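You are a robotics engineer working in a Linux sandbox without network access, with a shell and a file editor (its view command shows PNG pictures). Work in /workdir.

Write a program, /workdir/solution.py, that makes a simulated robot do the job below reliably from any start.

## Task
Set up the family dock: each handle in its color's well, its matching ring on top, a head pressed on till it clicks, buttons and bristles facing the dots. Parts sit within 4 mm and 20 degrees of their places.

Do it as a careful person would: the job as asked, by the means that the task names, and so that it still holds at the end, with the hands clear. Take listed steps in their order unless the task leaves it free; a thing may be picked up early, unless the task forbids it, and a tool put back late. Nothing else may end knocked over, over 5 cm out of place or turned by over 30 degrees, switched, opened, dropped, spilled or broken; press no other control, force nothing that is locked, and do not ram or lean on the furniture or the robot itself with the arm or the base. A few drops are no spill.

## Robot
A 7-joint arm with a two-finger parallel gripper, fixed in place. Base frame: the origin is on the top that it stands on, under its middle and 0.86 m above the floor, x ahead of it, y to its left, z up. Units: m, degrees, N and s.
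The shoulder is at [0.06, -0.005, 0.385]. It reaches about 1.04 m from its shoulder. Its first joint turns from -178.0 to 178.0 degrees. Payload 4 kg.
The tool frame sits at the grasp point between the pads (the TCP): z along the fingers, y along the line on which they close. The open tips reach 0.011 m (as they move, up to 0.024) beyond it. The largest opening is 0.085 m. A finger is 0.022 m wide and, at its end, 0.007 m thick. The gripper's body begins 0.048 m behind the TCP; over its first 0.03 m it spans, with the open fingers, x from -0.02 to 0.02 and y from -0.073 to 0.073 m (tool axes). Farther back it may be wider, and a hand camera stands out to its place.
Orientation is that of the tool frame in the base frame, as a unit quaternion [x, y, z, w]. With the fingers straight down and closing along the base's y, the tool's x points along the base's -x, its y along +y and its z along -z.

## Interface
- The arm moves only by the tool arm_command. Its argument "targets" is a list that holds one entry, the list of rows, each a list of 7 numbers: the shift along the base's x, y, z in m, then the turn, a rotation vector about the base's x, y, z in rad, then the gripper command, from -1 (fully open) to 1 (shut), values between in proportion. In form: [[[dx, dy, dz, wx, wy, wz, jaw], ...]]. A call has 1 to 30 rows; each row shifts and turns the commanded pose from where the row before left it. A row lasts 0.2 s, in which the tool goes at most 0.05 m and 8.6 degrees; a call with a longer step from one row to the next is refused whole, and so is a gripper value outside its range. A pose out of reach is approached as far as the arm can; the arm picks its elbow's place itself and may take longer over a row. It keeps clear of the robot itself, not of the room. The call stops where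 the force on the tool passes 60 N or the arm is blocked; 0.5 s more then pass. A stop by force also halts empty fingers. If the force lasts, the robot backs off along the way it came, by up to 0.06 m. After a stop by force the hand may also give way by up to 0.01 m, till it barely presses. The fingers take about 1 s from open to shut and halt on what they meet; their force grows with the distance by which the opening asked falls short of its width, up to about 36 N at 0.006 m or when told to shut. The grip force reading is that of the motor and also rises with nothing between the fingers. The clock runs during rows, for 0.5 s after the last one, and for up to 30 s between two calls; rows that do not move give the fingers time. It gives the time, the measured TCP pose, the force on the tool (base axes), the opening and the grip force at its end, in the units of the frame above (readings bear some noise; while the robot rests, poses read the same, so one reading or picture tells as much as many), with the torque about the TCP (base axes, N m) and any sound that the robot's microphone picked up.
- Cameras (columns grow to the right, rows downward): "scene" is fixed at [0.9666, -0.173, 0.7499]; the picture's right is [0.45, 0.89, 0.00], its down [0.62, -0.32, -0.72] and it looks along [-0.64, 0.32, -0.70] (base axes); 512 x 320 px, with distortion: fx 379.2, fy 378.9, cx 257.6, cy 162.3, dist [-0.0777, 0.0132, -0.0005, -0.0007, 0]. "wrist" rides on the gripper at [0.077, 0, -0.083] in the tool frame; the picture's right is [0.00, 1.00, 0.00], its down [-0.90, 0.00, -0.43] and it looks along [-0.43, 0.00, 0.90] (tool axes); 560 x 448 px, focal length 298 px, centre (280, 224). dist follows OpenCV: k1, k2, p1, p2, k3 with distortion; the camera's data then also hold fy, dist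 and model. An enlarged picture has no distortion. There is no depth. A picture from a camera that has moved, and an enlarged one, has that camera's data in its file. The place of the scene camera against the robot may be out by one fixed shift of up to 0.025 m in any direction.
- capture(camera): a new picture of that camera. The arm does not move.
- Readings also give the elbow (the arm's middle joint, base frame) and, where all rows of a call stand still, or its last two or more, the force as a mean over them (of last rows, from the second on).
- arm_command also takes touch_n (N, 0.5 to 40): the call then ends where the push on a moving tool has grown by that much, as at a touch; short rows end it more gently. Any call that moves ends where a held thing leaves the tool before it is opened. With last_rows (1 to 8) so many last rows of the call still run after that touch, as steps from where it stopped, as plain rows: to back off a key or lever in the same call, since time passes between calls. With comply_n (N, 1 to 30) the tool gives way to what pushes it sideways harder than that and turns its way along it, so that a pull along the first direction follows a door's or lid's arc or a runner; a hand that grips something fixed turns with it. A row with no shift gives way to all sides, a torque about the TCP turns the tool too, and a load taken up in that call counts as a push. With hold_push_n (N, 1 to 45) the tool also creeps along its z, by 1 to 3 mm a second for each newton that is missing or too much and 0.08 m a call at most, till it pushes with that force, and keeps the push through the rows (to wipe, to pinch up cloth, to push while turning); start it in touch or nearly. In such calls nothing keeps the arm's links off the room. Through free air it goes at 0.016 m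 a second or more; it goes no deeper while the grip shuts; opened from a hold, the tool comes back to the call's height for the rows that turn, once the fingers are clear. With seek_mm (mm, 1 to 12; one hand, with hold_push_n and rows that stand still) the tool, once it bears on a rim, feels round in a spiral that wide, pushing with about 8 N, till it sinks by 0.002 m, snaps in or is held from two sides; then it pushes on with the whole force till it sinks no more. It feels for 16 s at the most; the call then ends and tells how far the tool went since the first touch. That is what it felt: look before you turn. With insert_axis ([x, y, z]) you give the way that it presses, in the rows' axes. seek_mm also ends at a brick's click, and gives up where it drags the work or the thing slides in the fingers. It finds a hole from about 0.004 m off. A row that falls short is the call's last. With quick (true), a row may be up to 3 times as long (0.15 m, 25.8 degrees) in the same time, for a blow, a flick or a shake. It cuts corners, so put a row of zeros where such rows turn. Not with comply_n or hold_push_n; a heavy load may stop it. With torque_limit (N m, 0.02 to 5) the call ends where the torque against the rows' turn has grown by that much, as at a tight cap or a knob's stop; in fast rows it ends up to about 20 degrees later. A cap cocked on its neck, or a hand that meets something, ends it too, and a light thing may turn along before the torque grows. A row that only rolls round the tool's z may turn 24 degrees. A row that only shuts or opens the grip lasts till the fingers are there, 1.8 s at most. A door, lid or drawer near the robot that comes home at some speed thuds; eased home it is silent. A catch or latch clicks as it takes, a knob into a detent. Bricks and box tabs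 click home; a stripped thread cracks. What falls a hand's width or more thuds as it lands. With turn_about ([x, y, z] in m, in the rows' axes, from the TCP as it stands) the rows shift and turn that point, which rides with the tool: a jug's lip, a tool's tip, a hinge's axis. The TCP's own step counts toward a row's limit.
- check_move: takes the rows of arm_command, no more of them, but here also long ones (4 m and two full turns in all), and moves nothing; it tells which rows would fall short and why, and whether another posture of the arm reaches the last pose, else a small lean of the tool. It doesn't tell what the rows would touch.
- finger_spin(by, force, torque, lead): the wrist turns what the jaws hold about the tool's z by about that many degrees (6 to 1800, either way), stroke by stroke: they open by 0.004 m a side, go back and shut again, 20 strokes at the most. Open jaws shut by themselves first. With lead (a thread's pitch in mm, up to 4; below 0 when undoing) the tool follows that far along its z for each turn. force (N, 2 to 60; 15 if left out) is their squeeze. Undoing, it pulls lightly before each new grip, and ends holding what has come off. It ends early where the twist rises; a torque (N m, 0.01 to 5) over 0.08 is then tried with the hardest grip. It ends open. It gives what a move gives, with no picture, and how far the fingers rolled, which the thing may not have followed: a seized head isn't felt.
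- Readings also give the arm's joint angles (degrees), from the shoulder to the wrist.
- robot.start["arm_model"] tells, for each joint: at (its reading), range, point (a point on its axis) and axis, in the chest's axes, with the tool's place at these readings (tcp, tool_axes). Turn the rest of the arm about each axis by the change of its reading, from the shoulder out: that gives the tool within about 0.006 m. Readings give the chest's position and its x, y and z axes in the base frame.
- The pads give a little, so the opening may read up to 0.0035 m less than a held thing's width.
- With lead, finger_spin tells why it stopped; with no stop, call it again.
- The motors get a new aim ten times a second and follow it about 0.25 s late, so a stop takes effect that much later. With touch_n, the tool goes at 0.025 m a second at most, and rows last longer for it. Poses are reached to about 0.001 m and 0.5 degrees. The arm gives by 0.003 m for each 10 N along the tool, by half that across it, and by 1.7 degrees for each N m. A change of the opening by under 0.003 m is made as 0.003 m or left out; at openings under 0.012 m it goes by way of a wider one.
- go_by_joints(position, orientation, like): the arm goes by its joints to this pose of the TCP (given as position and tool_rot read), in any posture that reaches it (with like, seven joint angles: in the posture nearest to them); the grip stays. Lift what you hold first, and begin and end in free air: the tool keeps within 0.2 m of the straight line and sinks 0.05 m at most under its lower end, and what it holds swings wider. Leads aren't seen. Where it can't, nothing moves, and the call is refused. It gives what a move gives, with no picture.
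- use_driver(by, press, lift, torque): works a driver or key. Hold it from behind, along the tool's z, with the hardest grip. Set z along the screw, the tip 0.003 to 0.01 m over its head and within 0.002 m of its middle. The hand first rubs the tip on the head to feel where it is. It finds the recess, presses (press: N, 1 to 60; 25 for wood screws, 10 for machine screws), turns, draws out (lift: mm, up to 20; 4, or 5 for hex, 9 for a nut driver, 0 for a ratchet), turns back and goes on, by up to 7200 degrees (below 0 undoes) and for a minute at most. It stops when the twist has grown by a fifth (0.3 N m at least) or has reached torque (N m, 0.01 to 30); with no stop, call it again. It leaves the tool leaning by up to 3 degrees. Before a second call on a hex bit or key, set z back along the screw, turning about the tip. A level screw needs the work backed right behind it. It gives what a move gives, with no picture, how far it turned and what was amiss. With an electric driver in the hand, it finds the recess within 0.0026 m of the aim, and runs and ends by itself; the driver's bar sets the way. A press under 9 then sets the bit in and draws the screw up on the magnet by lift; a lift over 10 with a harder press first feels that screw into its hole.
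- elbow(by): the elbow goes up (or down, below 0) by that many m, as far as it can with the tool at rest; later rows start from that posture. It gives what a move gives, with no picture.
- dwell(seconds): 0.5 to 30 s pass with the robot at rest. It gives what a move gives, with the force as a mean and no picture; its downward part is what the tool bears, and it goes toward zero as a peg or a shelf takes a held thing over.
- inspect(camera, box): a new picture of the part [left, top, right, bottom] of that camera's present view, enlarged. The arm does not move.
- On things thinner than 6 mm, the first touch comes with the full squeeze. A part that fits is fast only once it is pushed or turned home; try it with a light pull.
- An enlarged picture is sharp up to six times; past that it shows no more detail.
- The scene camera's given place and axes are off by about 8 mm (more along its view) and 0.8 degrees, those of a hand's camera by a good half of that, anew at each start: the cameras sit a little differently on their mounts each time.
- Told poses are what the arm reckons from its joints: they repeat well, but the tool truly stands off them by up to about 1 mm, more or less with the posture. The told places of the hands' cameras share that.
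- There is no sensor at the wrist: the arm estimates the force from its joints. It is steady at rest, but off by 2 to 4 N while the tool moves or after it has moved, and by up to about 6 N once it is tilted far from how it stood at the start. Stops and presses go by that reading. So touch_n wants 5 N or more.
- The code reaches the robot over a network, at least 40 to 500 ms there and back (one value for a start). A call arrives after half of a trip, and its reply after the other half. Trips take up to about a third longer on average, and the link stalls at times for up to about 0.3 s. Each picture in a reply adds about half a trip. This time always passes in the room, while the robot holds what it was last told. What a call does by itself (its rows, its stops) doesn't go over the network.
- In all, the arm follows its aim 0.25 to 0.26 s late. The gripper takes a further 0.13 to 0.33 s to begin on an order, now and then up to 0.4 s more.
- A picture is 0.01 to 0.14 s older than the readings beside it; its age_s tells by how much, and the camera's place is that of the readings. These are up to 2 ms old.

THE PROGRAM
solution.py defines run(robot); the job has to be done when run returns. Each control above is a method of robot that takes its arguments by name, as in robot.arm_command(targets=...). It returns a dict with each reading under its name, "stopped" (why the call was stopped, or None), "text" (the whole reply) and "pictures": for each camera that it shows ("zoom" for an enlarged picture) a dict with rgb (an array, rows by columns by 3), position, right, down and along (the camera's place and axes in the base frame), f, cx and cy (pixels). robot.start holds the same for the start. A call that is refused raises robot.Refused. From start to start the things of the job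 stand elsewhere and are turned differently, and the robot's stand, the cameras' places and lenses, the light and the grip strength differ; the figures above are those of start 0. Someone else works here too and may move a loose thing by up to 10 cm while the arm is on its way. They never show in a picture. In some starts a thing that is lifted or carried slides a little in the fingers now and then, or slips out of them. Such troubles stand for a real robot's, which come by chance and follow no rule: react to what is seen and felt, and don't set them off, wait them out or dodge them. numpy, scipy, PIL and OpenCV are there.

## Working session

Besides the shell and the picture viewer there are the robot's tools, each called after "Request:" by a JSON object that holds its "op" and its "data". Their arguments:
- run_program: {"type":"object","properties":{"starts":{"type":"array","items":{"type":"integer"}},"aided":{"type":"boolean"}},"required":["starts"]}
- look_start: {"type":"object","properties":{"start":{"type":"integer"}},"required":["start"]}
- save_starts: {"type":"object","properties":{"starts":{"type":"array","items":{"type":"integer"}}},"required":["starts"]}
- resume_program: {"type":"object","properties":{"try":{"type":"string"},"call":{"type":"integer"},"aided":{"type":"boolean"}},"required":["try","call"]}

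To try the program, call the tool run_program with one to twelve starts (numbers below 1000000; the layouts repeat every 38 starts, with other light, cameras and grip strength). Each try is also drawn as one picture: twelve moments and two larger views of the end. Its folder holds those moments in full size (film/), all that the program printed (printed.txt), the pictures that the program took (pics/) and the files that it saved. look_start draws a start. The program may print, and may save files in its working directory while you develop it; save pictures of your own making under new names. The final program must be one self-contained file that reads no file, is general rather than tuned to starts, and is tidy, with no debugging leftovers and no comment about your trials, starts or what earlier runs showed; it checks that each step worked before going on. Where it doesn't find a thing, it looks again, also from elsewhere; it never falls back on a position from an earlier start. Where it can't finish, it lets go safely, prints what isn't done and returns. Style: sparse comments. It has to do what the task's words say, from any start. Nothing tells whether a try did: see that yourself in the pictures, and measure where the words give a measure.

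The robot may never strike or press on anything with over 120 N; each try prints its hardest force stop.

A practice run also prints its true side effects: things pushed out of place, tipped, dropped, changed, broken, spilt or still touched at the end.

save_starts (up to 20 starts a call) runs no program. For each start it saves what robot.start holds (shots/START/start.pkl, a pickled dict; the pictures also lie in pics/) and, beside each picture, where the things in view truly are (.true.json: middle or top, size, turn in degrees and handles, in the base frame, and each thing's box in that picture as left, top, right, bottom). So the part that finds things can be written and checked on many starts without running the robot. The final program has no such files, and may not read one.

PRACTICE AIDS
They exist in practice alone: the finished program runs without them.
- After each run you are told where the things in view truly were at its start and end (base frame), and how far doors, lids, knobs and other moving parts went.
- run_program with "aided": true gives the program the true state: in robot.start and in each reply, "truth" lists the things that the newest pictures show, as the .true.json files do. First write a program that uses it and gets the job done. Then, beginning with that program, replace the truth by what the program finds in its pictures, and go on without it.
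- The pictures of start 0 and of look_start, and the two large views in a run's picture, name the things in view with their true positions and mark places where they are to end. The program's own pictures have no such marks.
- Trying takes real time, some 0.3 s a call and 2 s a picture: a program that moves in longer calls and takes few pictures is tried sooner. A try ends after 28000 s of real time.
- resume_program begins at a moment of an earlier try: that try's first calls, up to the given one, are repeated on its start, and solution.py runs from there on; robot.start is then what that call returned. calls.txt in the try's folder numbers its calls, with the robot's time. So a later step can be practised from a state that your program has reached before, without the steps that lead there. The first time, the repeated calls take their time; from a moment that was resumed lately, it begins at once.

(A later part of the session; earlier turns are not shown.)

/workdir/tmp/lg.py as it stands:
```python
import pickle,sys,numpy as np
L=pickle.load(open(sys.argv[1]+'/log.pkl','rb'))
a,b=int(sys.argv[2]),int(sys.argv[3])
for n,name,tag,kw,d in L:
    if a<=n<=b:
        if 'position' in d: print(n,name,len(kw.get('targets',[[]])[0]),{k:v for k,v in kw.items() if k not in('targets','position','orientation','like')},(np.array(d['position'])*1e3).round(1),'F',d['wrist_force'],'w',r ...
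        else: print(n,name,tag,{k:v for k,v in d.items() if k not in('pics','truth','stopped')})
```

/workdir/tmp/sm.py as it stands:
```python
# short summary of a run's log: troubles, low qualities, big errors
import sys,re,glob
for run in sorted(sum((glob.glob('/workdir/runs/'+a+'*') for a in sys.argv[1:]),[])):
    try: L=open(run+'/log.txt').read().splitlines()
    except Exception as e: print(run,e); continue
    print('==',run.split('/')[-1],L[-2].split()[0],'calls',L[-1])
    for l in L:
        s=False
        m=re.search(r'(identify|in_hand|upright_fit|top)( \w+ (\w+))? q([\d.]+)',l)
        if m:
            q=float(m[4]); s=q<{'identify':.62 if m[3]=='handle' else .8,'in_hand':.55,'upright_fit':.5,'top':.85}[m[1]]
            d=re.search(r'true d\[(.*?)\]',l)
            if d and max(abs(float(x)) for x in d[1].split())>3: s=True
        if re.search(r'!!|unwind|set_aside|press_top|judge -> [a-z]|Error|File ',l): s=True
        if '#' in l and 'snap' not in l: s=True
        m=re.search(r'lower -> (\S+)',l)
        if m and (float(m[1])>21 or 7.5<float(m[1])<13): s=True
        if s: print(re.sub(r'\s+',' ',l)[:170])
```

```bash
cd /workdir && python3 tmp/sm.py 015_start12 | head -30; awk '/install white head/{f=1} f' runs/015_start12/log.txt | grep -v -E "let_go|search \[|measure_hold|sight_seat" | sed 's/  */ /g' | cut -c1-170 | head -210
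```

```text
== 015_start12 654 calls cpu 110
35 identify white head q0.99 c[-237. 89. 38.3] t15 y60 | true d[407.1 -13.2 10.9] t0 y-0
36 identify white head q0.39 c[-42.7 6. 67.5] t0 y-0 | true d[212.8 69.9 -18.3] t0 y-0
37 identify white head q0.64 c[-167. 64.4 64.3] t70 y-83 | true d[337.1 11.5 -15.1] t0 y-0
143 set_aside green ring
149 # stopped in row 1: the force on the tool passed its limit at 60 N (the readings are from af [-0.5, -0.1, 0.4]
178 set_aside purple ring
246 !! Trouble the white head does not sit right in the fingers
248 lower -> 32.4 side [-0.4 -0.5] F[-0.4 -0.3 1.7] w9.9
255 !! Trouble the white head is no longer where it was
260 identify white head q0.92 c[241.3 -61.8 41.2] t52 y167 | true d[ 13.8 -3.3 -23. ] t97 y-50
271 top q0.54 c[-80.1 41.3 94. ] t0 y-0 | true d[-3.6 -1.3 -0.8] t0 y-0
273 lower -> 21.3 side [0.2 0.7] F[ 0. -1.7 2.9] w14.8
287 judge -> does not show its face
290 judge -> does not face its dot
293 judge -> does not face its dot
296 judge -> does not face its dot
296 !! Trouble the white head does not face its dot
324 set_aside white head
334 lower -> 8.7 side [-1. 0.8] F[-1.7 -1. 0.3] w23.9
334 !! Trouble something is in the way at the white head
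335 set_aside white head
341 lower -> 8.1 side [ 0.3 -0.5] F[-1.3 -3.1 1.8] w23.9
341 !! Trouble something is in the way at the white head
342 set_aside white head
348 lower -> 7.6 side [-0.7 0.9] F[-2.2 -1.3 0.2] w23.9
348 !! Trouble something is in the way at the white head
349 set_aside white head
354 !! Trouble something is in the way at the white head
355 set_aside white head
213 install white head 3
216 identify white head q1.00 c[169.7 -66.7 49.5] t0 y2 | true d[-0.2 -1.9 -0.3] t0 y-0
216 facing 0
216 approach -> cost 1 yaw -45 lean 0 open 30.0 at [ 0. 0. -7.] q[ 62. 68. 8. 45. -8. 68. -69.]
218 lower -> -0.4 side [-0.8 -0.6] F[ 0.2 -1. 1.6] w29.3
219 grip -> 0 w16.4
223 in_hand white head q1.00 d[ 0.1 0. -0.2] a0.1 c[ 83. 40. 248.4] t0 y-0 | true d[ 0.7 -0.8 -0.2] t2 y-0
224 top q0.95 c[84.2 40.8 94. ] t0 y0 | true d[ 0.1 -0.7 -0.8] t0 y2
226 lower -> 17.5 side [-0.1 0.1] F[ 0.6 -0.8 -0.5] w16.4
226 press 176.15 40
234 # None snap [0.3, -1.5, 17.1]
235 press -> True z0.2 8.6:0 6.7:1 6.6:6 5.8:8 5.1:11 4.6:15 4.1:17 0.1:17 0.2:-1
236 grip -> 30.0 w30.0
238 check white head
239 upright_fit white head q1.00 d[ 0.5 -1.6 1.2] c[ 83.8 38.9 186.6] t1 y-0 | true d[-1. -1.7 -1.4] t1 y1
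239 facing 0
239 judge -> None
239 install white head 2
242 identify white head q0.98 c[234.2 -66.4 49.5] t0 y-0 | true d[ 0.3 -2.1 -0.3] t0 y-0
242 facing -2
242 approach -> cost 9 yaw 43 lean 8 open 30.0 at [ 3.6 0. -6.8] q[ 54. 74. -11. 32. 7. 69. 32.]
244 lower -> -0.3 side [-0.4 -0.3] F[-0.1 0. 2. ] w30.0
245 grip -> 0 w16.4
246 !! Trouble the white head does not sit right in the fingers
247 grip -> 0 w9.9
248 lower -> 32.4 side [-0.4 -0.5] F[-0.4 -0.3 1.7] w9.9
249 grip -> 30.0 w29.5
251 install white head 1
255 identify white head q0.83 c[254.2 -65.5 19.2] t97 y131 | true d[ 0.9 0.5 -1. ] t97 y-50
255 facing None
255 !! Trouble the white head is no longer where it was
260 identify white head q0.92 c[241.3 -61.8 41.2] t52 y167 | true d[ 13.8 -3.3 -23. ] t97 y-50
260 facing -36
260 install white head 0
263 identify white head q0.98 c[169.9 77.6 49.5] t0 y-2 | true d[ 0.1 -1.6 -0.3] t0 y-0
263 facing -2
263 approach -> cost 12 yaw 43 lean 8 open 30.0 at [ 3.6 0. -6.8] q[ 64. 71. -19. 41. 17. 64. 12.]
265 lower -> -0.3 side [-0.2 0.4] F[-0.3 -1.1 0.5] w29.5
266 grip -> 0 w16.4
270 in_hand white head q0.90 d[ 0.2 -0.1 -2.1] a0.1 c[-84.6 40.3 250.8] t0 y-0 | true d[-0.9 -1.1 -1.6] t1 y-24
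271 top q0.54 c[-80.1 41.3 94. ] t0 y-0 | true d[-3.6 -1.3 -0.8] t0 y-0
271 upright_fit pink handle q0.86 d[-0.6 0. 1.8] c[-85.5 39.5 95.8] t1 y-0 | true d[ 1.8 0.5 -2.6] t0 y-0
273 lower -> 21.3 side [0.2 0.7] F[ 0. -1.7 2.9] w14.8
273 press 174.10 40
282 # None snap [0.9, -2.8, 24.6]
283 press -> True z1.0 3.5:0 18.8:0 83.8:1 14.5:7 13.7:10 8.2:6 8.1:9 7.5:14 6.9:20 6.5:24 5.9:27 0.8:25 1.0:1
284 grip -> 30.0 w30.0
286 check white head
287 upright_fit white head q0.97 d[ 0.1 -1.4 -0.1] c[-84.5 39. 185.4] t1 y-0 | true d[ 0.2 -1.1 -0.1] t1 y-23
287 facing None
287 judge -> does not show its face
290 upright_fit white head q0.99 d[ 0.6 -1.6 1. ] c[-84. 38.9 186.5] t1 y-0 | true d[-0.4 -1. -1.3] t1 y-23
290 facing -24
290 judge -> does not face its dot
293 upright_fit white head q0.98 d[ 0.6 -1.4 0.3] c[-84. 39.4 185.8] t1 y-0 | true d[-0.4 -1.5 -0.6] t1 y-23
293 facing -18
293 judge -> does not face its dot
296 upright_fit white head q1.00 d[ 0.4 -1.9 1.5] c[-84.4 38.7 187. ] t1 y-0 | true d[ 0. -0.8 -1.7] t1 y-23
296 facing -22
296 judge -> does not face its dot
296 !! Trouble the white head does not face its dot
297 install white head 2
300 identify white head q0.94 c[235.2 76.3 49.5] t0 y-0 | true d[ 0.2 -1.7 -0.3] t0 y-0
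300 facing -2
300 approach -> cost 13 yaw 43 lean 15 open 30.0 at [ 7.1 0. -6.1] q[ 62. 76. -21. 30. 15. 62. 20.]
302 lower -> -2.0 side [-0.3 0.1] F[-0.6 0.1 2.1] w30.0
303 grip -> 0 w16.4
307 in_hand white head q0.90 d[ 0.4 0.1 -1.6] a0.3 c[ 27.6 39.7 248.6] t0 y-0 | true d[-0.3 -1. -2.4] t2 y2
308 top q0.97 c[28.2 40.9 94. ] t0 y0 | true d[ 0.6 -0. -0.8] t0 y4
310 lower -> 20.9 side [0.3 1.6] F[-0.9 -0.5 2.2] w16.4
310 press 172.27 40
319 # None snap [-2.6, -2.1, 21.7]
320 press -> True z1.5 2.8:0 18.2:-0 83.0:-1 14.0:6 13.2:10 7.8:6 7.9:9 7.5:13 7.2:16 6.5:19 6.4:23 1.7:22 1.5:1
321 grip -> 30.0 w30.0
323 check white head
324 upright_fit white head q0.97 d[0.5 0.8 0.5] c[ 28.4 40.9 186. ] t1 y0 | true d[ 0.4 -1.4 -0.7] t1 y2
324 facing 0
324 judge -> None
324 set_aside white head
328 identify white head q0.84 c[254. -65.8 19.9] t98 y131 | true d[ 1.5 0.7 -1.6] t97 y-50
328 facing -56
332 identify white head q0.98 c[255.2 -64.8 17.8] t95 y-53 | true d[ 0.3 -0.3 0.4] t97 y-50
332 facing -50
332 approach -> cost 38 yaw 40 lean 30 open 24.0 at [ 6.1 0. 29.4] q[ 39. 64. -24. 67. 6. 26. 35.]
334 lower -> 8.7 side [-1. 0.8] F[-1.7 -1. 0.3] w23.9
334 !! Trouble something is in the way at the white head
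335 set_aside white head
339 identify white head q0.96 c[254.6 -65.9 18.9] t97 y-50 | true d[ 0.9 0.7 -0.6] t97 y-50
339 facing None
339 approach -> cost 40 yaw -139 lean 30 open 24.0 at [-6. 0. 29.6] q[ 53. 62. 6. 68. -44. 33. -112.]
341 lower -> 8.1 side [ 0.3 -0.5] F[-1.3 -3.1 1.8] w23.9
341 !! Trouble something is in the way at the white head
342 set_aside white head
346 identify white head q0.99 c[254.8 -64.9 18.7] t96 y-50 | true d[ 0.7 -0.2 -0.4] t97 y-50
346 facing -50
346 approach -> cost 44 yaw 40 lean 30 open 24.0 at [ 6. -0. 29.5] q[ 39. 64. -24. 68. 7. 26. 34.]
348 lower -> 7.6 side [-0.7 0.9] F[-2.2 -1.3 0.2] w23.9
348 !! Trouble something is in the way at the white head
349 set_aside white head
352 identify white head q0.96 c[254.4 -65.2 19.2] t97 y-50 | true d[ 1.1 0.1 -1. ] t97 y-50
352 facing -55
352 approach -> cost 44 yaw 40 lean 52 open 24.0 at [ 3.8 0. 36.9] q[ 20. 74. -46. 86. 9. -4. 53.]
354 lower -> 4.0 side [-0.1 -0.3] F[-1.2 -2.5 0.4] w23.9
354 !! Trouble something is in the way at the white head
355 set_aside white head
359 identify white head q0.95 c[254.1 -66.2 19. ] t97 y-55 | true d[ 1.5 1.1 -0.7] t97 y-50
359 facing None
359 approach -> cost 47 yaw -139 lean 30 open 24.0 at [-6. 0. 29.6] q[ 56. 62. 11. 69. -50. 34. -108.]
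361 lower -> 5.7 side [-1.2 -0.7] F[-0.6 -0.3 1.4] w23.9
361 !! Trouble something is in the way at the white head
362 set_aside white head
366 identify white head q0.95 c[255.1 -64.4 17.9] t95 y-53 | true d[ 0.4 -0.8 0.3] t97 y-50
366 facing -49
366 approach -> cost 54 yaw 42 lean 15 open 27.0 at [17.4 -0. 25.5] q[64. 77. 4. 25. 10. 73. 21.]
368 lower -> 0.3 side [ 0.7 -0.5] F[-1. -2.7 2.6] w27.2
369 grip -> 0 w15.3
370 !! Trouble the white head does not sit right in the fingers
371 grip -> 0 w0.0
372 grip -> 27.0 w26.7
378 identify white head q0.90 c[249.9 -69.2 18.6] t93 y133 | true d[-1.4 -0.1 -0.4] t93 y98
378 facing 130
378 set_aside white head
382 identify white head q1.00 c[249.5 -69.8 19.3] t92 y132 | true d[-1.1 0.4 -1.1] t93 y98
382 facing 132
382 approach -> cost 50 yaw 43 lean 30 open 24.0 at [ 6.4 -0. 29. ] q[ 40. 64. -20. 67. -5. 28. 47.]
384 lower -> -1.1 side [ 0.1 -0.4] F[-0.8 -0.4 1.7] w23.9
385 grip -> 0 w15.5
385 !! Trouble the white head does not sit right in the fingers
386 grip -> 0 w15.5
387 lower -> -1.2 side [-2.9 -0.5] F[-2.6 -1.9 2.1] w15.5
388 grip -> 24.0 w23.9
390 set_aside white head
394 identify white head q0.95 c[252.3 -72.3 18.7] t93 y121 | true d[-1. 1.5 -0.5] t94 y84
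394 facing 117
394 approach -> cost 55 yaw -146 lean 35 open 24.0 at [-5.9 0. 30.7] q[ 56. 62. 13. 69. -53. 37. -103.]
396 lower -> 1.5 side [0.4 0.8] F[-0.7 -0.4 0.7] w23.9
397 grip -> 0 w16.8
397 !! Trouble the white head does not sit right in the fingers
398 grip -> 0 w16.8
399 lower -> 1.3 side [-2.9 1.3] F[-3.4 -1.3 1.6] w16.8
400 grip -> 24.0 w23.9
402 set_aside white head
406 identify white head q0.98 c[250.5 -71.6 24.4] t83 y122 | true d[ 0. 1.5 -6.2] t91 y117
406 facing None
406 !! Trouble the white head is no longer where it was
412 identify white head q0.94 c[238.8 -68.1 41.8] t51 y140 | true d[ 11.8 -1.9 -23.6] t91 y117
412 facing None
413 identify white head q0.62 c[-159.4 104. 48.3] t31 y64 | true d[ 73.6 -68.5 136.9] t0 y-24
414 identify white head q0.92 c[238.8 -68.1 41.6] t51 y140 | true d[ 11.8 -2. -23.4] t91 y117
414 facing None
418 identify white head q0.29 c[-18.1 -5.7 72.6] t54 y-78 | true d[ 46.9 40.9 112.6] t0 y1
419 identify white head q0.57 c[24.7 71.5 32.8] t43 y-61 | true d[ 4.2 -36.3 152.4] t0 y1
420 identify white head q0.51 c[208.6 94.4 25.7] t60 y-40 | true d[ 42. -164.4 -7.4] t91 y117
424 identify white head q0.65 c[-92.7 82.8 34.9] t37 y56 | true d[ 7. -47.2 150.4] t0 y-24
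425 identify white head q0.98 c[248.4 -70.3 32. ] t71 y125 | true d[ 2.2 0.2 -13.8] t91 y117
425 facing None
426 identify white head q0.55 c[-293.3 109.1 50.1] t6 y59 | true d[207.6 -73.6 135.1] t0 y-24
431 identify white head q0.53 c[29.9 12.3 7.9] t90 y-128 | true d[ -1. 22.9 177.3] t0 y1
432 identify white head q0.35 c[-24.7 64.8 58.1] t80 y-130 | true d[ 53.5 -29.6 127.1] t0 y1
433 identify white head q0.52 c[ 230.4 -103.8 2.5] t58 y-143 | true d[20.1 33.7 15.7] t91 y117
437 identify white head q0.32 c[ 6.1 41.2 81.6] t24 y147 | true d[ 22.7 -6. 103.7] t0 y1
438 identify white head q0.35 c[-22.5 66.4 77.4] t68 y124 | true d[ 51.3 -31.2 107.9] t0 y1
439 identify white head q0.38 c[ 4.9 61.2 90. ] t28 y87 | true d[ 23.9 -26. 95.2] t0 y1
444 identify white head q0.16 c[-33.5 84.5 49.5] t0 y0 | true d[-52.2 -49. 135.7] t0 y-24
445 identify white head q0.37 c[-37.7 55.8 47.7] t34 y28 | true d[-48. -20.2 137.6] t0 y-24
446 identify white head q0.45 c[-57.7 1.3 79. ] t36 y-69 | true d[-28. 34.3 106.2] t0 y-24
450 identify white head q1.00 c[246.2 -79.1 41.9] t51 y47 | true d[ 4.4 9. -23.7] t91 y117
450 facing None
451 identify white head q0.00 none
452 identify white head q0.50 c[ 81.4 -20.4 50.7] t93 y-85 | true d[ 1.9 53.4 134.6] t0 y1
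457 identify white head q0.33 c[-47.7 18.7 58. ] t32 y-149 | true d[-38.1 16.8 127.2] t0 y-24
458 identify white head q0.34 c[-257. 74.2 59.5] t0 y0 | true d[171.2 -38.7 125.7] t0 y-24
459 identify white head q0.37 c[-13.1 5.3 81.5] t0 y0 | true d[ 41.9 29.9 103.7] t0 y1
463 identify white head q0.99 c[251.4 -70.9 20.4] t89 y123 | true d[-0.8 0.8 -2.2] t91 y117
463 facing -61
463 set_aside white head
466 identify white head q0.97 c[251.5 -70.9 20. ] t90 y-58 | true d[-0.9 0.8 -1.8] t91 y117
466 facing -58
469 identify white head q0.99 c[251.3 -71.3 21. ] t88 y-60 | true d[-0.7 1.2 -2.8] t91 y117
469 facing -73
472 identify white head q0.98 c[251.4 -71. 20.1] t90 y-60 | true d[-0.8 1. -1.9] t91 y117
472 facing -60
475 identify white head q0.99 c[251.1 -71.2 20.4] t89 y-64 | true d[-0.5 1.1 -2.2] t91 y117
475 facing 123
478 identify white head q0.98 c[251.6 -71.3 20.6] t89 y123 | true d[-1. 1.2 -2.4] t91 y117
478 facing -64
478 approach -> cost 48 yaw 28 lean 21 open 22.0 at [-0.5 0. 24.8] q[ 45. 78. -22. 28. 2. 69. 26.]
480 lower -> -0.4 side [-0.3 0.3] F[-0.8 -0.7 1.7] w22.0
481 grip -> 0 w9.9
482 set_down
484 # stopped in row 11: the held thing left the tool; the commanded pose is now the measured on thud [-0.1, -0.2, 0.7]
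484 !! Trouble the arm did not arrive (stopped in row 11: the held thing left the tool; the commanded pose is now the measured one)
485 grip -> 0 w0.0
486 grip -> 22.0 w22.0
492 identify white head q0.98 c[ 144.6 -129.2 10.9] t103 y23 | true d[-2.4 -0.6 2.3] t104 y76
492 facing 38
492 set_aside white head
495 identify white head q1.00 c[ 143.4 -128.5 12.3] t105 y40 | true d[-1.1 -1.3 0.9] t104 y76
495 facing 131
495 approach -> cost 16 yaw -57 lean 47 open 24.0 at [ 6.5 0. 25.2] q[ 29. 76. -14. 49. -32. 74. -39.]
497 lower -> 0.9 side [0. 0.1] F[-0.2 -0.2 2.4] w23.9
498 grip -> 0 w8.0
499 set_down
503 in_hand white head q0.53 d[-0.5 0.1 0.3] a0.1 c[ 59.9 -159.8 82.8] t0 y10 | true d[-0.5 -1.7 1.4] t2 y22
505 lower -> 1.0 side [0.2 0.1] F[ 0.1 -1.8 1.3] w8.0
506 grip -> 24.0 w23.7
509 identify white head q0.98 c[ 59.8 -160.1 37.5] t0 y10 | true d[ 1. -1.4 -0.3] t0 y21
509 facing 22
509 install white head 1
512 identify white head q0.77 c[ 60.3 -160. 37.5] t0 y22 | true d[ 0.4 -1.4 -0.3] t0 y21Exception ignored on flushing sys.stdout:
BrokenPipeError: [Errno 32] Broken pipe
```

```bash
cd /workdir && python3 tmp/data.py runs/015_start12 3 0.75 242 255 332 270 287 406; python3 tmp/lg.py runs/015_start12 143 152; python3 tmp/lg.py runs/015_start12 243 252; awk '/^143 /{f=1} /^165 /{f=0} f' runs/015_start12/log.txt | sed 's/  */ /g' | cut -c1-200
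```

```text
143 inspect check blue ring {'5.97 times; it has an f, cx and cy of its own': ''}
144 check_move set_aside green ring {'every row is in reach': ''}
145 arm_command 29 {} [366.8 479.1 108. ] F [0.3, 0.2, -0.9] w 32.1 q [ 42  51 -25  97  47  26  49] None {}
146 inspect set_aside green ring {'5.60 times; it has an f, cx and cy of its own': ''}
147 arm_command 2 {} [366.9 477.7 108.7] F [-0.3, -0.9, -0.5] w 32.1 q [ 42  51 -25  98  47  26  49] None {}
148 arm_command 16 {'touch_n': 10} [366.4 477.8  32.8] F [1.2, 0.3, 0.0] w 32.1 q [ 47  58 -16  97  52  16  43] None {}
149 arm_command 1 {} [367.1 479.3  33.8] F [-0.5, -0.1, 0.4] w 20.9 q [ 48  58 -15  97  52  15  43] stopped in row 1: the force on the tool passed its limit at 60 N (the readings are from after the stop); the commanded pose is now the measured one {'stops so far': '1, the hardest at 60 N', 'stopped in row 1': 'the force on the tool passed its limit at 60 N (the readings are from after the stop); the commanded pose is now the measured one'}
150 arm_command 4 {} [367.1 478.7  66.6] F [0.6, -2.0, -1.6] w 20.9 q [ 45  55 -19  98  50  20  46] None {'stops so far': '1, the hardest at 60 N'}
151 check_move set_down {'every row is in reach': ''}
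152 arm_command 30 {} [398.7 444.  225.2] F [-0.8, -0.3, 0.1] w 20.9 q [ 32  58 -16  57 -15  84 -36] None {'stops so far': '1, the hardest at 60 N'}
243 arm_command 2 {} [449.4 629.8 118. ] F [0.0, -0.3, 1.8] w 30.0 q [ 54  73 -10  32   6  68  30] None {'stops so far': '1, the hardest at 60 N'}
244 arm_command 16 {'touch_n': 10} [448.8 629.3  42.8] F [-0.1, 0.0, 2.0] w 30.0 q [ 54  79 -10  33   7  62  30] None {'stops so far': '1, the hardest at 60 N'}
245 arm_command 1 {} [449.  629.2  43.5] F [-0.2, -0.1, 1.5] w 16.4 q [ 54  79 -10  33   7  62  30] None {'stops so far': '1, the hardest at 60 N'}
246 arm_command 4 {} [448.8 629.3  75.6] F [0.0, -0.7, 0.8] w 9.9 q [ 54  76 -10  33   7  64  30] None {'stops so far': '1, the hardest at 60 N'}
247 arm_command 1 {} [448.8 629.2  75.6] F [-0.2, -0.7, 0.9] w 9.9 q [ 54  76 -10  33   7  64  30] None {'stops so far': '1, the hardest at 60 N'}
248 arm_command 7 {'touch_n': 8} [448.8 629.1  75.5] F [-0.4, -0.3, 1.7] w 9.9 q [ 54  77 -10  32   7  65  30] stopped in row 3: the force on the tool changed by as much as was asked; the commanded pose now lies on the row's line, as far along as the tool got {'stops so far': '1, the hardest at 60 N', 'stopped in row 3': "the force on the tool changed by as much as was asked; the commanded pose now lies on the row's line, as far along as the tool got"}
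249 arm_command 1 {} [448.8 629.2  75.5] F [0.0, 0.3, 0.6] w 29.5 q [ 54  77 -10  32   7  65  30] None {'stops so far': '1, the hardest at 60 N'}
250 arm_command 2 {} [448.8 627.1  90.9] F [-0.7, -0.2, 0.1] w 29.5 q [ 54  75 -10  34   7  65  30] None {'stops so far': '1, the hardest at 60 N'}
251 arm_command 6 {} [449.5 627.7 155.1] F [-0.6, -1.0, 0.7] w 29.5 q [ 54  71 -11  31   6  72  30] None {'stops so far': '1, the hardest at 60 N'}
252 check_move install white head {'every row is in reach': ''}
143 upright_fit blue ring q0.88 d[-0.1 0.9 0. ] c[-27.4 40.7 144. ] t0 y0 | true d[-0.3 -0.5 -0.8] t0 y179
143 judge -> None
143 set_aside green ring
146 identify green ring q0.86 c[ 71. -109.8 11.2] t90 y-169 | true d[ 0.8 -0.7 -2. ] t90 y11
146 approach -> cost 29 yaw 101 lean 15 open 32.0 at [ 6. -0. 21.2] q[ 42. 51. -25. 97. 47. 26. 49.]
148 lower -> 0.3 side [-0.5 -0.2] F[1.2 0.3 0. ] w32.1
149 # stopped in row 1: the force on the tool passed its limit at 60 N (the readings are from af [-0.5, -0.1, 0.4]
149 grip -> 0 w20.9
150 set_down
153 measure_hold
154 in_hand green ring q0.97 d[-0.3 -0.4 1. ] a0.5 c[ 59.8 -159.8 56.3] t52 y22 | true d[ 0. 0.5 -1.1] t52 y-150
156 lower -> -0.0 side [0.5 0. ] F[ 1. -2.2 -0.8] w20.9
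157 grip -> 32.0 w31.6
160 identify green ring q0.95 c[ 53.4 -151.6 4. ] t0 y-0 | true d[ 0.7 -0.6 -0.8] t180 y-139
160 install green ring 2
164 identify green ring q0.98 c[ 53.3 -151.5 4. ] t0 y-0 | true d[ 0.8 -0.7 -0.8] t180 y-139
164 approach -> cost 0 yaw 90 lean 0 open 32.0 at [ 0. -0. 21.5] q[ 43. 55. -20. 84. 23. 46. 64.]
166 lower -> 0.3 side [-0.3 0.1] F[ 1. -0.1 1. ] w31.6
167 grip -> 0 w22.4
170 measure_hold
171 in_hand green ring q0.95 d[-0.2 -0.3 -0.2] a0.2 c[ 27.7 40.8 214.1] t0 y-136 | true d[-0.3 -0.6 -0.8] t180 y86
171 sight_seat ring 2
172 top q0.97 c[28.3 40.9 94. ] t0 y-0 | true d[ 0.1 0.1 -0.8] t0 y4
174 lower -> 5.9 side [-0.1 0.3] F[ 0.1 -0.4 0.6] w22.4
175 grip -> 32.0 w32.1
177 check green ring
178 upright_fit green ring q0.83 d[-1.3 1.1 -0.1] c[ 27.9 41.7 143.9] t0 y0 | true d[-0.2 -0. -0.7] t180 y85
178 judge -> None
178 set_aside purple ring
181 identify purple ring q0.99 c[ 217.7 -105.4 11.6] t57 y0 | true d[ 0.6 -0.3 -0.4] t57 y-178
181 approach -> cost 37 yaw 100 lean 15 open 32.0 at [ 6. -0. 21.2] q[ 42. 67. -24. 56. 19. 48. 82.]
183 lower -> -1.2 side [-0.4 0.1] F[ 0.2 -0.7 0.3] w32.1
184 grip -> 0 w22.0
185 set_down
188 measure_hold
189 in_hand purple ring q0.89 d[-0.2 -0.3 0. ] a0.4 c[ 60. -159.2 52.9] t11 y-164 | true d[-0.1 -0. -0.7] t11 y18
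191 lower -> -0.6 side [-0.6 0.1] F[-1.3 0.8 2.7] w22.0
192 grip -> 32.0 w31.6
195 identify purple ring q0.99 c[ 59.4 -159.8 4. ] t0 y0 | true d[-0.3 -0.1 -0.8] t0 y16
195 install purple ring 3
199 identify purple ring q0.96 c[ 58.6 -159.4 4. ] t0 y0 | true d[ 0.5 -0.5 -0.8] t0 y16
199 approach -> cost 0 yaw 105 lean 0 open 32.0 at [ 0. -0. 21.5] q[ 38. 57. -28. 83. 32. 48. 88.]
201 lower -> -1.1 side [-1.3 -0.9] F[-0.8 0.5 2.2] w31.6
202 grip -> 0 w22.4
205 measure_hold
206 in_hand purple ring q0.95 d[-0. -0.4 -0.1] a0.2 c[ 83.4 40.3 213.8] t0 y-151 | true d[-0.6 -0.1 -0.6] t0 y-134
206 sight_seat ring 3
207 top q0.99 c[84.2 40.8 94. ] t0 y0 | true d[ 0.2 -0.9 -0.8] t0 y2
209 lower -> 5.8 side [-0.2 -0. ] F[-0.2 -0.2 1.8] w22.4
210 grip -> 32.0 w32.1
212 check purple ring
213 upright_fit purple ring q0.87 d[-1. 0.9 0.1] c[ 83.9 41.3 144.1] t0 y0 | true d[-0.2 -0.6 -0.8] t0 y-135
213 judge -> None
213 install white head 3
216 identify white head q1.00 c[169.7 -66.7 49.5] t0 y2 | true d[-0.2 -1.9 -0.3] t0 y-0
216 facing 0
216 approach -> cost 1 yaw -45 lean 0 open 30.0 at [ 0. 0. -7.] q[ 62. 68. 8. 45. -8. 68. -69.]
218 lower -> -0.4 side [-0.8 -0.6] F[ 0.2 -1. 1.6] w29.3
219 grip -> 0 w16.4
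222 measure_hold
223 in_hand white head q1.00 d[ 0.1 0. -0.2] a0.1 c[ 83. 40. 248.4] t0 y-0 | true d[ 0.7 -0.8 -0.2] t2 y-0
223 sight_seat head 3
224 top q0.95 c[84.2 40.8 94. ] t0 y0 | true d[ 0.1 -0.7 -0.8] t0 y2
226 lower -> 17.5 side [-0.1 0.1] F[ 0.6 -0.8 -0.5] w16.4
226 press 176.15 40
234 # None snap [0.3, -1.5, 17.1]
235 press -> True z0.2 8.6:0 6.7:1 6.6:6 5.8:8 5.1:11 4.6:15 4.1:17 0.1:17 0.2:-1
236 grip -> 30.0 w30.0
238 check white head
239 upright_fit white head q1.00 d[ 0.5 -1.6 1.2] c[ 83.8 38.9 186.6] t1 y-0 | true d[-1. -1.7 -1.4] t1 y1
239 facing 0
239 judge -> None
239 install white head 2
242 identify white head q0.98 c[234.2 -66.4 49.5] t0 y-0 | true d[ 0.3 -2.1 -0.3] t0 y-0
242 facing -2
242 approach -> cost 9 yaw 43 lean 8 open 30.0 at [ 3.6 0. -6.8] q[ 54. 74. -11. 32. 7. 69. 32.]
244 lower -> -0.3 side [-0.4 -0.3] F[-0.1 0. 2. ] w30.0
245 grip -> 0 w16.4
246 !! Trouble the white head does not sit right in the fingers
246 let_go
247 grip -> 0 w9.9
248 lower -> 32.4 side [-0.4 -0.5] F[-0.4 -0.3 1.7] w9.9
249 grip -> 30.0 w29.5
251 search [12]
251 install white head 1
255 identify white head q0.83 c[254.2 -65.5 19.2] t97 y131 | true d[ 0.9 0.5 -1. ] t97 y-50
255 facing None
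255 !! Trouble the white head is no longer where it was
255 let_go
256 search [12]
260 identify white head q0.92 c[241.3 -61.8 41.2] t52 y167 | true d[ 13.8 -3.3 -23. ] t97 y-50
260 facing -36
260 install white head 0
263 identify white head q0.98 c[169.9 77.6 49.5] t0 y-2 | true d[ 0.1 -1.6 -0.3] t0 y-0
263 facing -2
263 approach -> cost 12 yaw 43 lean 8 open 30.0 at [ 3.6 0. -6.8] q[ 64. 71. -19. 41. 17. 64. 12.]
265 lower -> -0.3 side [-0.2 0.4] F[-0.3 -1.1 0.5] w29.5
266 grip -> 0 w16.4
269 measure_hold
270 in_hand white head q0.90 d[ 0.2 -0.1 -2.1] a0.1 c[-84.6 40.3 250.8] t0 y-0 | true d[-0.9 -1.1 -1.6] t1 y-24
270 sight_seat head 0
271 top q0.54 c[-80.1 41.3 94. ] t0 y-0 | true d[-3.6 -1.3 -0.8] t0 y-0
271 upright_fit pink handle q0.86 d[-0.6 0. 1.8] c[-85.5 39.5 95.8] t1 y-0 | true d[ 1.8 0.5 -2.6] t0 y-0
273 lower -> 21.3 side [0.2 0.7] F[ 0. -1.7 2.9] w14.8
273 press 174.10 40
282 # None snap [0.9, -2.8, 24.6]
283 press -> True z1.0 3.5:0 18.8:0 83.8:1 14.5:7 13.7:10 8.2:6 8.1:9 7.5:14 6.9:20 6.5:24 5.9:27 0.8:25 1.0:1
284 grip -> 30.0 w30.0
286 check white head
287 upright_fit white head q0.97 d[ 0.1 -1.4 -0.1] c[-84.5 39. 185.4] t1 y-0 | true d[ 0.2 -1.1 -0.1] t1 y-23
287 facing None
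287 judge -> does not show its face
290 upright_fit white head q0.99 d[ 0.6 -1.6 1. ] c[-84. 38.9 186.5] t1 y-0 | true d[-0.4 -1. -1.3] t1 y-23
290 facing -24
290 judge -> does not face its dot
293 upright_fit white head q0.98 d[ 0.6 -1.4 0.3] c[-84. 39.4 185.8] t1 y-0 | true d[-0.4 -1.5 -0.6] t1 y-23
293 facing -18
293 judge -> does not face its dot
296 upright_fit white head q1.00 d[ 0.4 -1.9 1.5] c[-84.4 38.7 187. ] t1 y-0 | true d[ 0. -0.8 -1.7] t1 y-23
296 facing -22
296 judge -> does not face its dot
296 !! Trouble the white head does not face its dot
296 let_go
297 search [12]
297 install white head 2
300 identify white head q0.94 c[235.2 76.3 49.5] t0 y-0 | true d[ 0.2 -1.7 -0.3] t0 y-0
300 facing -2
300 approach -> cost 13 yaw 43 lean 15 open 30.0 at [ 7.1 0. -6.1] q[ 62. 76. -21. 30. 15. 62. 20.]
302 lower -> -2.0 side [-0.3 0.1] F[-0.6 0.1 2.1] w30.0
303 grip -> 0 w16.4
306 measure_hold
307 in_hand white head q0.90 d[ 0.4 0.1 -1.6] a0.3 c[ 27.6 39.7 248.6] t0 y-0 | true d[-0.3 -1. -2.4] t2 y2
307 sight_seat head 2
308 top q0.97 c[28.2 40.9 94. ] t0 y0 | true d[ 0.6 -0. -0.8] t0 y4
310 lower -> 20.9 side [0.3 1.6] F[-0.9 -0.5 2.2] w16.4
310 press 172.27 40
319 # None snap [-2.6, -2.1, 21.7]
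320 press -> True z1.5 2.8:0 18.2:-0 83.0:-1 14.0:6 13.2:10 7.8:6 7.9:9 7.5:13 7.2:16 6.5:19 6.4:23 1.7:22 1.5:1
321 grip -> 30.0 w30.0
323 check white head
324 upright_fit white head q0.97 d[0.5 0.8 0.5] c[ 28.4 40.9 186. ] t1 y0 | true d[ 0.4 -1.4 -0.7] t1 y2
324 facing 0
324 judge -> None
324 set_aside white head
328 identify white head q0.84 c[254. -65.8 19.9] t98 y131 | true d[ 1.5 0.7 -1.6] t97 y-50
328 facing -56
332 identify white head q0.98 c[255.2 -64.8 17.8] t95 y-53 | true d[ 0.3 -0.3 0.4] t97 y-50
332 facing -50
332 approach -> cost 38 yaw 40 lean 30 open 24.0 at [ 6.1 0. 29.4] q[ 39. 64. -24. 67. 6. 26. 35.]
334 lower -> 8.7 side [-1. 0.8] F[-1.7 -1. 0.3] w23.9
334 !! Trouble something is in the way at the white head
334 let_go
335 search [12]
335 set_aside white head
339 identify white head q0.96 c[254.6 -65.9 18.9] t97 y-50 | true d[ 0.9 0.7 -0.6] t97 y-50
339 facing None
339 approach -> cost 40 yaw -139 lean 30 open 24.0 at [-6. 0. 29.6] q[ 53. 62. 6. 68. -44. 33. -112.]
341 lower -> 8.1 side [ 0.3 -0.5] F[-1.3 -3.1 1.8] w23.9
341 !! Trouble something is in the way at the white head
341 let_go
342 search [12]
342 set_aside white head
346 identify white head q0.99 c[254.8 -64.9 18.7] t96 y-50 | true d[ 0.7 -0.2 -0.4] t97 y-50
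346 facing -50
346 approach -> cost 44 yaw 40 lean 30 open 24.0 at [ 6. -0. 29.5] q[ 39. 64. -24. 68. 7. 26. 34.]
348 lower -> 7.6 side [-0.7 0.9] F[-2.2 -1.3 0.2] w23.9
348 !! Trouble something is in the way at the white head
348 let_go
349 search [12]
349 set_aside white head
352 identify white head q0.96 c[254.4 -65.2 19.2] t97 y-50 | true d[ 1.1 0.1 -1. ] t97 y-50
352 facing -55
352 approach -> cost 44 yaw 40 lean 52 open 24.0 at [ 3.8 0. 36.9] q[ 20. 74. -46. 86. 9. -4. 53.]
354 lower -> 4.0 side [-0.1 -0.3] F[-1.2 -2.5 0.4] w23.9
354 !! Trouble something is in the way at the white head
354 let_go
355 search [12]
355 set_aside white head
359 identify white head q0.95 c[254.1 -66.2 19. ] t97 y-55 | true d[ 1.5 1.1 -0.7] t97 y-50
359 facing None
359 approach -> cost 47 yaw -139 lean 30 open 24.0 at [-6. 0. 29.6] q[ 56. 62. 11. 69. -50. 34. -108.]
361 lower -> 5.7 side [-1.2 -0.7] F[-0.6 -0.3 1.4] w23.9
361 !! Trouble something is in the way at the white head
361 let_go
362 search [12]
362 set_aside white head
366 identify white head q0.95 c[255.1 -64.4 17.9] t95 y-53 | true d[ 0.4 -0.8 0.3] t97 y-50
366 facing -49
366 approach -> cost 54 yaw 42 lean 15 open 27.0 at [17.4 -0. 25.5] q[64. 77. 4. 25. 10. 73. 21.]
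368 lower -> 0.3 side [ 0.7 -0.5] F[-1. -2.7 2.6] w27.2
369 grip -> 0 w15.3
370 !! Trouble the white head does not sit right in the fingers
370 let_go
371 grip -> 0 w0.0
372 grip -> 27.0 w26.7
374 search [12]
378 identify white head q0.90 c[249.9 -69.2 18.6] t93 y133 | true d[-1.4 -0.1 -0.4] t93 y98
378 facing 130
378 set_aside white head
382 identify white head q1.00 c[249.5 -69.8 19.3] t92 y132 | true d[-1.1 0.4 -1.1] t93 y98
382 facing 132
382 approach -> cost 50 yaw 43 lean 30 open 24.0 at [ 6.4 -0. 29. ] q[ 40. 64. -20. 67. -5. 28. 47.]
384 lower -> -1.1 side [ 0.1 -0.4] F[-0.8 -0.4 1.7] w23.9
385 grip -> 0 w15.5
385 !! Trouble the white head does not sit right in the fingers
385 let_go
386 grip -> 0 w15.5
387 lower -> -1.2 side [-2.9 -0.5] F[-2.6 -1.9 2.1] w15.5
388 grip -> 24.0 w23.9
390 search [12]
390 set_aside white head
394 identify white head q0.95 c[252.3 -72.3 18.7] t93 y121 | true d[-1. 1.5 -0.5] t94 y84
394 facing 117
394 approach -> cost 55 yaw -146 lean 35 open 24.0 at [-5.9 0. 30.7] q[ 56. 62. 13. 69. -53. 37. -103.]
396 lower -> 1.5 side [0.4 0.8] F[-0.7 -0.4 0.7] w23.9
397 grip -> 0 w16.8
397 !! Trouble the white head does not sit right in the fingers
397 let_go
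398 grip -> 0 w16.8
399 lower -> 1.3 side [-2.9 1.3] F[-3.4 -1.3 1.6] w16.8
400 grip -> 24.0 w23.9
402 search [12]
402 set_aside white head
406 identify white head q0.98 c[250.5 -71.6 24.4] t83 y122 | true d[ 0. 1.5 -6.2] t91 y117
406 facing None
406 !! Trouble the white head is no longer where it was
406 let_go
407 search [12]
412 identify white head q0.94 c[238.8 -68.1 41.8] t51 y140 | true d[ 11.8 -1.9 -23.6] t91 y117
412 facing None
413 identify white head q0.62 c[-159.4 104. 48.3] t31 y64 | true d[ 73.6 -68.5 136.9] t0 y-24
414 identify white head q0.92 c[238.8 -68.1 41.6] t51 y140 | true d[ 11.8 -2. -23.4] t91 y117
414 facing None
418 identify white head q0.29 c[-18.1 -5.7 72.6] t54 y-78 | true d[ 46.9 40.9 112.6] t0 y1
419 identify white head q0.57 c[24.7 71.5 32.8] t43 y-61 | true d[ 4.2 -36.3 152.4] t0 y1
420 identify white head q0.51 c[208.6 94.4 25.7] t60 y-40 | true d[ 42. -164.4 -7.4] t91 y117
424 identify white head q0.65 c[-92.7 82.8 34.9] t37 y56 | true d[ 7. -47.2 150.4] t0 y-24
425 identify white head q0.98 c[248.4 -70.3 32. ] t71 y125 | true d[ 2.2 0.2 -13.8] t91 y117
425 facing None
426 identify white head q0.55 c[-293.3 109.1 50.1] t6 y59 | true d[207.6 -73.6 135.1] t0 y-24
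431 identify white head q0.53 c[29.9 12.3 7.9] t90 y-128 | true d[ -1. 22.9 177.3] t0 y1
432 identify white head q0.35 c[-24.7 64.8 58.1] t80 y-130 | true d[ 53.5 -29.6 127.1] t0 y1
433 identify white head q0.52 c[ 230.4 -103.8 2.5] t58 y-143 | true d[20.1 33.7 15.7] t91 y117
437 identify white head q0.32 c[ 6.1 41.2 81.6] t24 y147 | true d[ 22.7 -6. 103.7] t0 y1
438 identify white head q0.35 c[-22.5 66.4 77.4] t68 y124 | true d[ 51.3 -31.2 107.9] t0 y1
439 identify white head q0.38 c[ 4.9 61.2 90. ] t28 y87 | true d[ 23.9 -26. 95.2] t0 y1
444 identify white head q0.16 c[-33.5 84.5 49.5] t0 y0 | true d[-52.2 -49. 135.7] t0 y-24
445 identify white head q0.37 c[-37.7 55.8 47.7] t34 y28 | true d[-48. -20.2 137.6] t0 y-24
446 identify white head q0.45 c[-57.7 1.3 79. ] t36 y-69 | true d[-28. 34.3 106.2] t0 y-24
450 identify white head q1.00 c[246.2 -79.1 41.9] t51 y47 | true d[ 4.4 9. -23.7] t91 y117
450 facing None
451 identify white head q0.00 none
452 identify white head q0.50 c[ 81.4 -20.4 50.7] t93 y-85 | true d[ 1.9 53.4 134.6] t0 y1
457 identify white head q0.33 c[-47.7 18.7 58. ] t32 y-149 | true d[-38.1 16.8 127.2] t0 y-24
458 identify white head q0.34 c[-257. 74.2 59.5] t0 y0 | true d[171.2 -38.7 125.7] t0 y-24
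459 identify white head q0.37 c[-13.1 5.3 81.5] t0 y0 | true d[ 41.9 29.9 103.7] t0 y1
463 identify white head q0.99 c[251.4 -70.9 20.4] t89 y123 | true d[-0.8 0.8 -2.2] t91 y117
463 facing -61
463 set_aside white head
466 identify white head q0.97 c[251.5 -70.9 20. ] t90 y-58 | true d[-0.9 0.8 -1.8] t91 y117
466 facing -58
469 identify white head q0.99 c[251.3 -71.3 21. ] t88 y-60 | true d[-0.7 1.2 -2.8] t91 y117
469 facing -73
472 identify white head q0.98 c[251.4 -71. 20.1] t90 y-60 | true d[-0.8 1. -1.9] t91 y117
472 facing -60
475 identify white head q0.99 c[251.1 -71.2 20.4] t89 y-64 | true d[-0.5 1.1 -2.2] t91 y117
475 facing 123
478 identify white head q0.98 c[251.6 -71.3 20.6] t89 y123 | true d[-1. 1.2 -2.4] t91 y117
478 facing -64
478 approach -> cost 48 yaw 28 lean 21 open 22.0 at [-0.5 0. 24.8] q[ 45. 78. -22. 28. 2. 69. 26.]
480 lower -> -0.4 side [-0.3 0.3] F[-0.8 -0.7 1.7] w22.0
481 grip -> 0 w9.9
482 set_down
484 # stopped in row 11: the held thing left the tool; the commanded pose is now the measured on thud [-0.1, -0.2, 0.7]
484 !! Trouble the arm did not arrive (stopped in row 11: the held thing left the tool; the commanded pose is now the measured one)
484 let_go
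485 grip -> 0 w0.0
486 grip -> 22.0 w22.0
488 search [12]
492 identify white head q0.98 c[ 144.6 -129.2 10.9] t103 y23 | true d[-2.4 -0.6 2.3] t104 y76
492 facing 38
492 set_aside white head
495 identify white head q1.00 c[ 143.4 -128.5 12.3] t105 y40 | true d[-1.1 -1.3 0.9] t104 y76
495 facing 131
495 approach -> cost 16 yaw -57 lean 47 open 24.0 at [ 6.5 0. 25.2] q[ 29. 76. -14. 49. -32. 74. -39.]
497 lower -> 0.9 side [0. 0.1] F[-0.2 -0.2 2.4] w23.9
498 grip -> 0 w8.0
499 set_down
502 measure_hold
503 in_hand white head q0.53 d[-0.5 0.1 0.3] a0.1 c[ 59.9 -159.8 82.8] t0 y10 | true d[-0.5 -1.7 1.4] t2 y22
505 lower -> 1.0 side [0.2 0.1] F[ 0.1 -1.8 1.3] w8.0
506 grip -> 24.0 w23.7
509 identify white head q0.98 c[ 59.8 -160.1 37.5] t0 y10 | true d[ 1. -1.4 -0.3] t0 y21
509 facing 22
509 install white head 1
512 identify white head q0.77 c[ 60.3 -160. 37.5] t0 y22 | true d[ 0.4 -1.4 -0.3] t0 y21
512 facing 22
512 approach -> cost 4 yaw -23 lean 0 open 30.0 at [ 0. -0. -7.] q[ 61. 53. 15. 84. -17. 46. -18.]
514 lower -> 0.2 side [-0.2 0.1] F[-1.5 -1.4 0.9] w30.4
515 grip -> 0 w16.4
516 # stopped in row 4: the held thing left the tool; the commanded pose is now the measured one [0.5, -0.2, 0.9]
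516 !! Trouble the arm was stopped (stopped in row 4: the held thing left the tool; the commanded pose is now the measured one)
516 let_go
517 grip -> 0 w10.4
518 lower -> 32.7 side [0.3 0.5] F[ 1.3 -1.2 1.2] w10.4
519 grip -> 30.0 w29.5
521 search [12]
521 install white head 1
524 identify white head q0.66 c[ 61.8 -159.3 37.5] t0 y22 | true d[ 1.8 -0.7 -0.3] t0 y70
524 !! Trouble the white head is no longer where it was
524 let_go
525 search [12]
529 identify white head q0.57 c[-172.8 113.5 21.7] t30 y64 | true d[ 87. -77.9 163.5] t0 y-24
530 identify white head q0.52 c[-34.8 71.3 19.3] t39 y30 | true d[-51. -35.8 165.9] t0 y-24
531 identify white head q0.51 c[-34.7 71.2 19.1] t39 y30 | true d[-51. -35.7 166.1] t0 y-24
535 identify white head q0.67 c[39.7 73.1 15.9] t39 y-51 | true d[-10.9 -37.9 169.3] t0 y1
536 identify white head q0.34 c[-25.1 15.3 72.8] t53 y-57 | true d[ 53.9 19.9 112.4] t0 y1
537 identify white head q0.42 c[166.7 76.5 50.9] t53 y-112 | true d[-83.5 -43.6 134.3] t0 y1
541 identify white head q0.85 c[-38.6 36.9 89.6] t26 y60 | true d[-47.1 -1.3 95.7] t0 y-24
541 facing None
542 identify white head q0.57 c[-287.3 102.8 50.3] t13 y58 | true d[201.5 -67.3 134.9] t0 y-24
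543 identify white head q0.41 c[-29.1 13.1 72.5] t54 y58 | true d[-56.7 22.4 112.8] t0 y-24
548 identify white head q0.51 c[28.9 12.6 10. ] t87 y-129 | true d[ -0.1 22.6 175.2] t0 y1
549 identify white head q0.31 c[-1.6 38.7 71.5] t56 y40 | true d[ 30.4 -3.5 113.7] t0 y1
550 identify white head q0.54 c[ 231. -106.3 2. ] t58 y-143 | true d[-167.4 -53.8 35.2] t0 y70
554 identify white head q0.35 c[-43. 47. 82.2] t16 y-30 | true d[-42.7 -11.5 103. ] t0 y-24
555 identify white head q0.37 c[-22.5 66.5 77.5] t68 y124 | true d[ 51.3 -31.3 107.7] t0 y1
556 identify white head q0.37 c[ 2. 31.5 87.6] t73 y-32 | true d[26.8 3.7 97.6] t0 y1
561 identify white head q0.39 c[-37.9 55.7 47.5] t34 y27 | true d[-47.8 -20.2 137.7] t0 y-24
562 identify white head q0.40 c[-37.9 55.7 47.6] t34 y28 | true d[-47.9 -20.2 137.7] t0 y-24
563 identify white head q0.37 c[-37.8 55.7 47.8] t33 y28 | true d[-47.9 -20.2 137.5] t0 y-24
567 identify white head q0.00 none
568 identify white head q0.48 c[111.8 30.4 20.9] t120 y3 | true d[-28.5 2.5 164.3] t0 y1
569 identify white head q0.51 c[ 81.8 -35.2 76. ] t87 y-81 | true d[ 1.5 68.2 109.2] t0 y1
574 identify white head q0.35 c[-47.8 18.7 57.9] t32 y-148 | true d[-37.9 16.9 127.3] t0 y-24
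575 identify white head q0.36 c[-257.1 74.3 59.5] t0 y-0 | true d[171.3 -38.8 125.7] t0 y-24
576 identify white head q0.40 c[-13.3 5.4 81.5] t0 y0 | true d[ 42.1 29.8 103.7] t0 y1
580 identify white head q0.42 c[110.8 51.7 81.5] t0 y-0 | true d[-27.5 -18.8 103.7] t0 y1
581 identify white head q0.65 c[110.3 51.9 81.5] t0 y-0 | true d[-27. -19. 103.7] t0 y1
582 identify white head q0.37 c[-11.6 15.1 67.7] t64 y85 | true d[ 40.4 20.1 117.5] t0 y1
586 identify white head q0.38 c[-43.2 57.8 67.5] t0 y-0 | true d[-42.6 -22.3 117.7] t0 y-24
587 identify white head q0.68 c[-39.6 -0.9 50.3] t13 y150 | true d[-46.1 36.4 134.9] t0 y-24
588 identify white head q0.46 c[182.5 -72.3 31.3] t47 y-147 | true d[-118.9 -87.8 6. ] t0 y70
592 identify white head q0.43 c[-17.5 59.2 46.3] t39 y0 | true d[ 46.3 -24. 139. ] t0 y1
593 identify white head q0.36 c[-11.5 71.4 28.8] t93 y-111 | true d[ 40.3 -36.2 156.4] t0 y1
594 identify white head q0.44 c[-35.1 65.6 34. ] t84 y95 | true d[-50.7 -30.1 151.3] t0 y-24
598 identify white head q0.62 c[ 34.9 -16.9 50. ] t95 y85 | true d[ -6.1 52.1 135.2] t0 y1
599 identify white head q0.35 c[86.8 61.8 36.4] t30 y-29 | true d[ -3.6 -28.9 148.9] t0 y1
600 identify white head q0.47 c[108.4 42.5 30.2] t115 y-3 | true d[-25.2 -9.5 155.1] t0 y1
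600 review
602 check pink handle
603 upright_fit pink handle q0.91 d[ 1.9 -2.5 -0.1] c[-84.9 37. 93.9] t0 y0 | true d[ 0.6 -0.1 -0.7] t0 y-1
603 facing 0
603 judge -> None
605 check blue handle
606 upright_fit blue handle q0.85 d[1.4 0.1 0.2] c[-27.2 38.9 94.2] t0 y0 | true d[ 0.1 -1.4 -0.9] t0 y1
606 facing 2
606 judge -> None
608 check green handle
609 upright_fit green handle q0.89 d[ 3.2 -1.5 0.6] c[28.9 36.5 94.6] t0 y-0 | true d[-0.1 0.1 -1.4] t0 y4
609 facing 4
609 judge -> None
611 check purple handle
612 upright_fit purple handle q0.88 d[ 3. -4.2 -0.7] c[83.5 35.3 93.3] t0 y-0 | true d[-0.3 -0.9 -0.1] t0 y2
612 facing 0
612 judge -> None
614 check pink ring
615 upright_fit pink ring q0.46 d[ 1.9 -2.6 0.3] c[-84.5 36.8 144.3] t0 y0 | true d[ 0.1 0.1 -1.1] t0 y-55
615 judge -> None
617 check blue ring
618 upright_fit blue ring q0.79 d[ 2.3 -0.9 -0.5] c[-27. 37.7 143.5] t0 y0 | true d[-0. -0.2 -0.2] t0 y178
618 judge -> None
620 check green ring
621 upright_fit green ring q0.41 d[ 2.7 -1.5 -0.2] c[ 28.8 37. 143.8] t0 y-0 | true d[-0. -0.4 -0.6] t180 y85
621 judge -> None
623 check purple ring
624 upright_fit purple ring q0.14 d[ 2.1 -1.2 0. ] c[ 84.6 37.7 144. ] t0 y0 | true d[-0.6 -2.6 -0.8] t0 y-135
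624 judge -> is not in its seat
627 upright_fit purple ring q0.13 d[ 2.1 -2.4 1.1] c[ 83.8 36.8 145.1] t0 y-0 | true d[ 0.2 -1.7 -1.8] t0 y-135
627 judge -> is not in its seat
630 upright_fit purple ring q0.11 d[ 1.8 -1.5 -0.1] c[ 84.2 37.6 143.9] t0 y-0 | true d[-0.2 -2.6 -0.7] t0 y-135
630 judge -> is not in its seat
633 upright_fit purple ring q0.12 d[ 0.5 -2.1 -0.3] c[ 82.9 38.2 143.7] t1 y0 | true d[ 1.1 -3.1 -0.5] t0 y-135
633 judge -> is not in its seat
635 check white head
636 upright_fit white head q1.00 d[ 3.2 -2.1 0.6] c[ 28.8 36.6 186.1] t1 y0 | true d[ 0. -1.4 -0.9] t0 y1
636 facing 0
636 judge -> None
638 check white head
639 upright_fit white head q0.91 d[ 3. -3.8 -0.3] c[ 83.6 35.5 185.2] t0 y-0 | true d[-0.3 -2.6 0.1] t0 y1
639 facing None
639 judge -> does not show its face
642 upright_fit white head q0.76 d[ 3.1 -3.9 -0.6] c[ 83.3 35.3 184.9] t0 y-0 | true d[-0.1 -2.4 0.3] t0 y1
642 facing 0
642 judge -> None
644 check white head
645 upright_fit white head q0.99 d[ 2.1 -2.9 0.6] c[-84.7 36.8 186.1] t0 y0 | true d[-1.1 -1.2 -0.9] t0 y-24
645 facing None
645 judge -> does not show its face
648 upright_fit white head q0.98 d[ 1.9 -2.5 0.4] c[-84.5 37.5 185.9] t1 y-0 | true d[-1.3 -1.9 -0.7] t0 y-24
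648 facing -20
648 judge -> does not face its dot
651 upright_fit white head q1.00 d[ 1.7 -2.4 0.4] c[-84.5 37.3 185.9] t0 y0 | true d[-1.2 -1.8 -0.7] t0 y-24
651 facing -22
651 judge -> does not face its dot
654 upright_fit white head q0.99 d[ 1.6 -2.8 0.8] c[-84.8 37.2 186.3] t1 y-0 | true d[-1. -1.7 -1. ] t0 y-24
654 facing -22
654 judge -> does not face its dot
cpu 110
```

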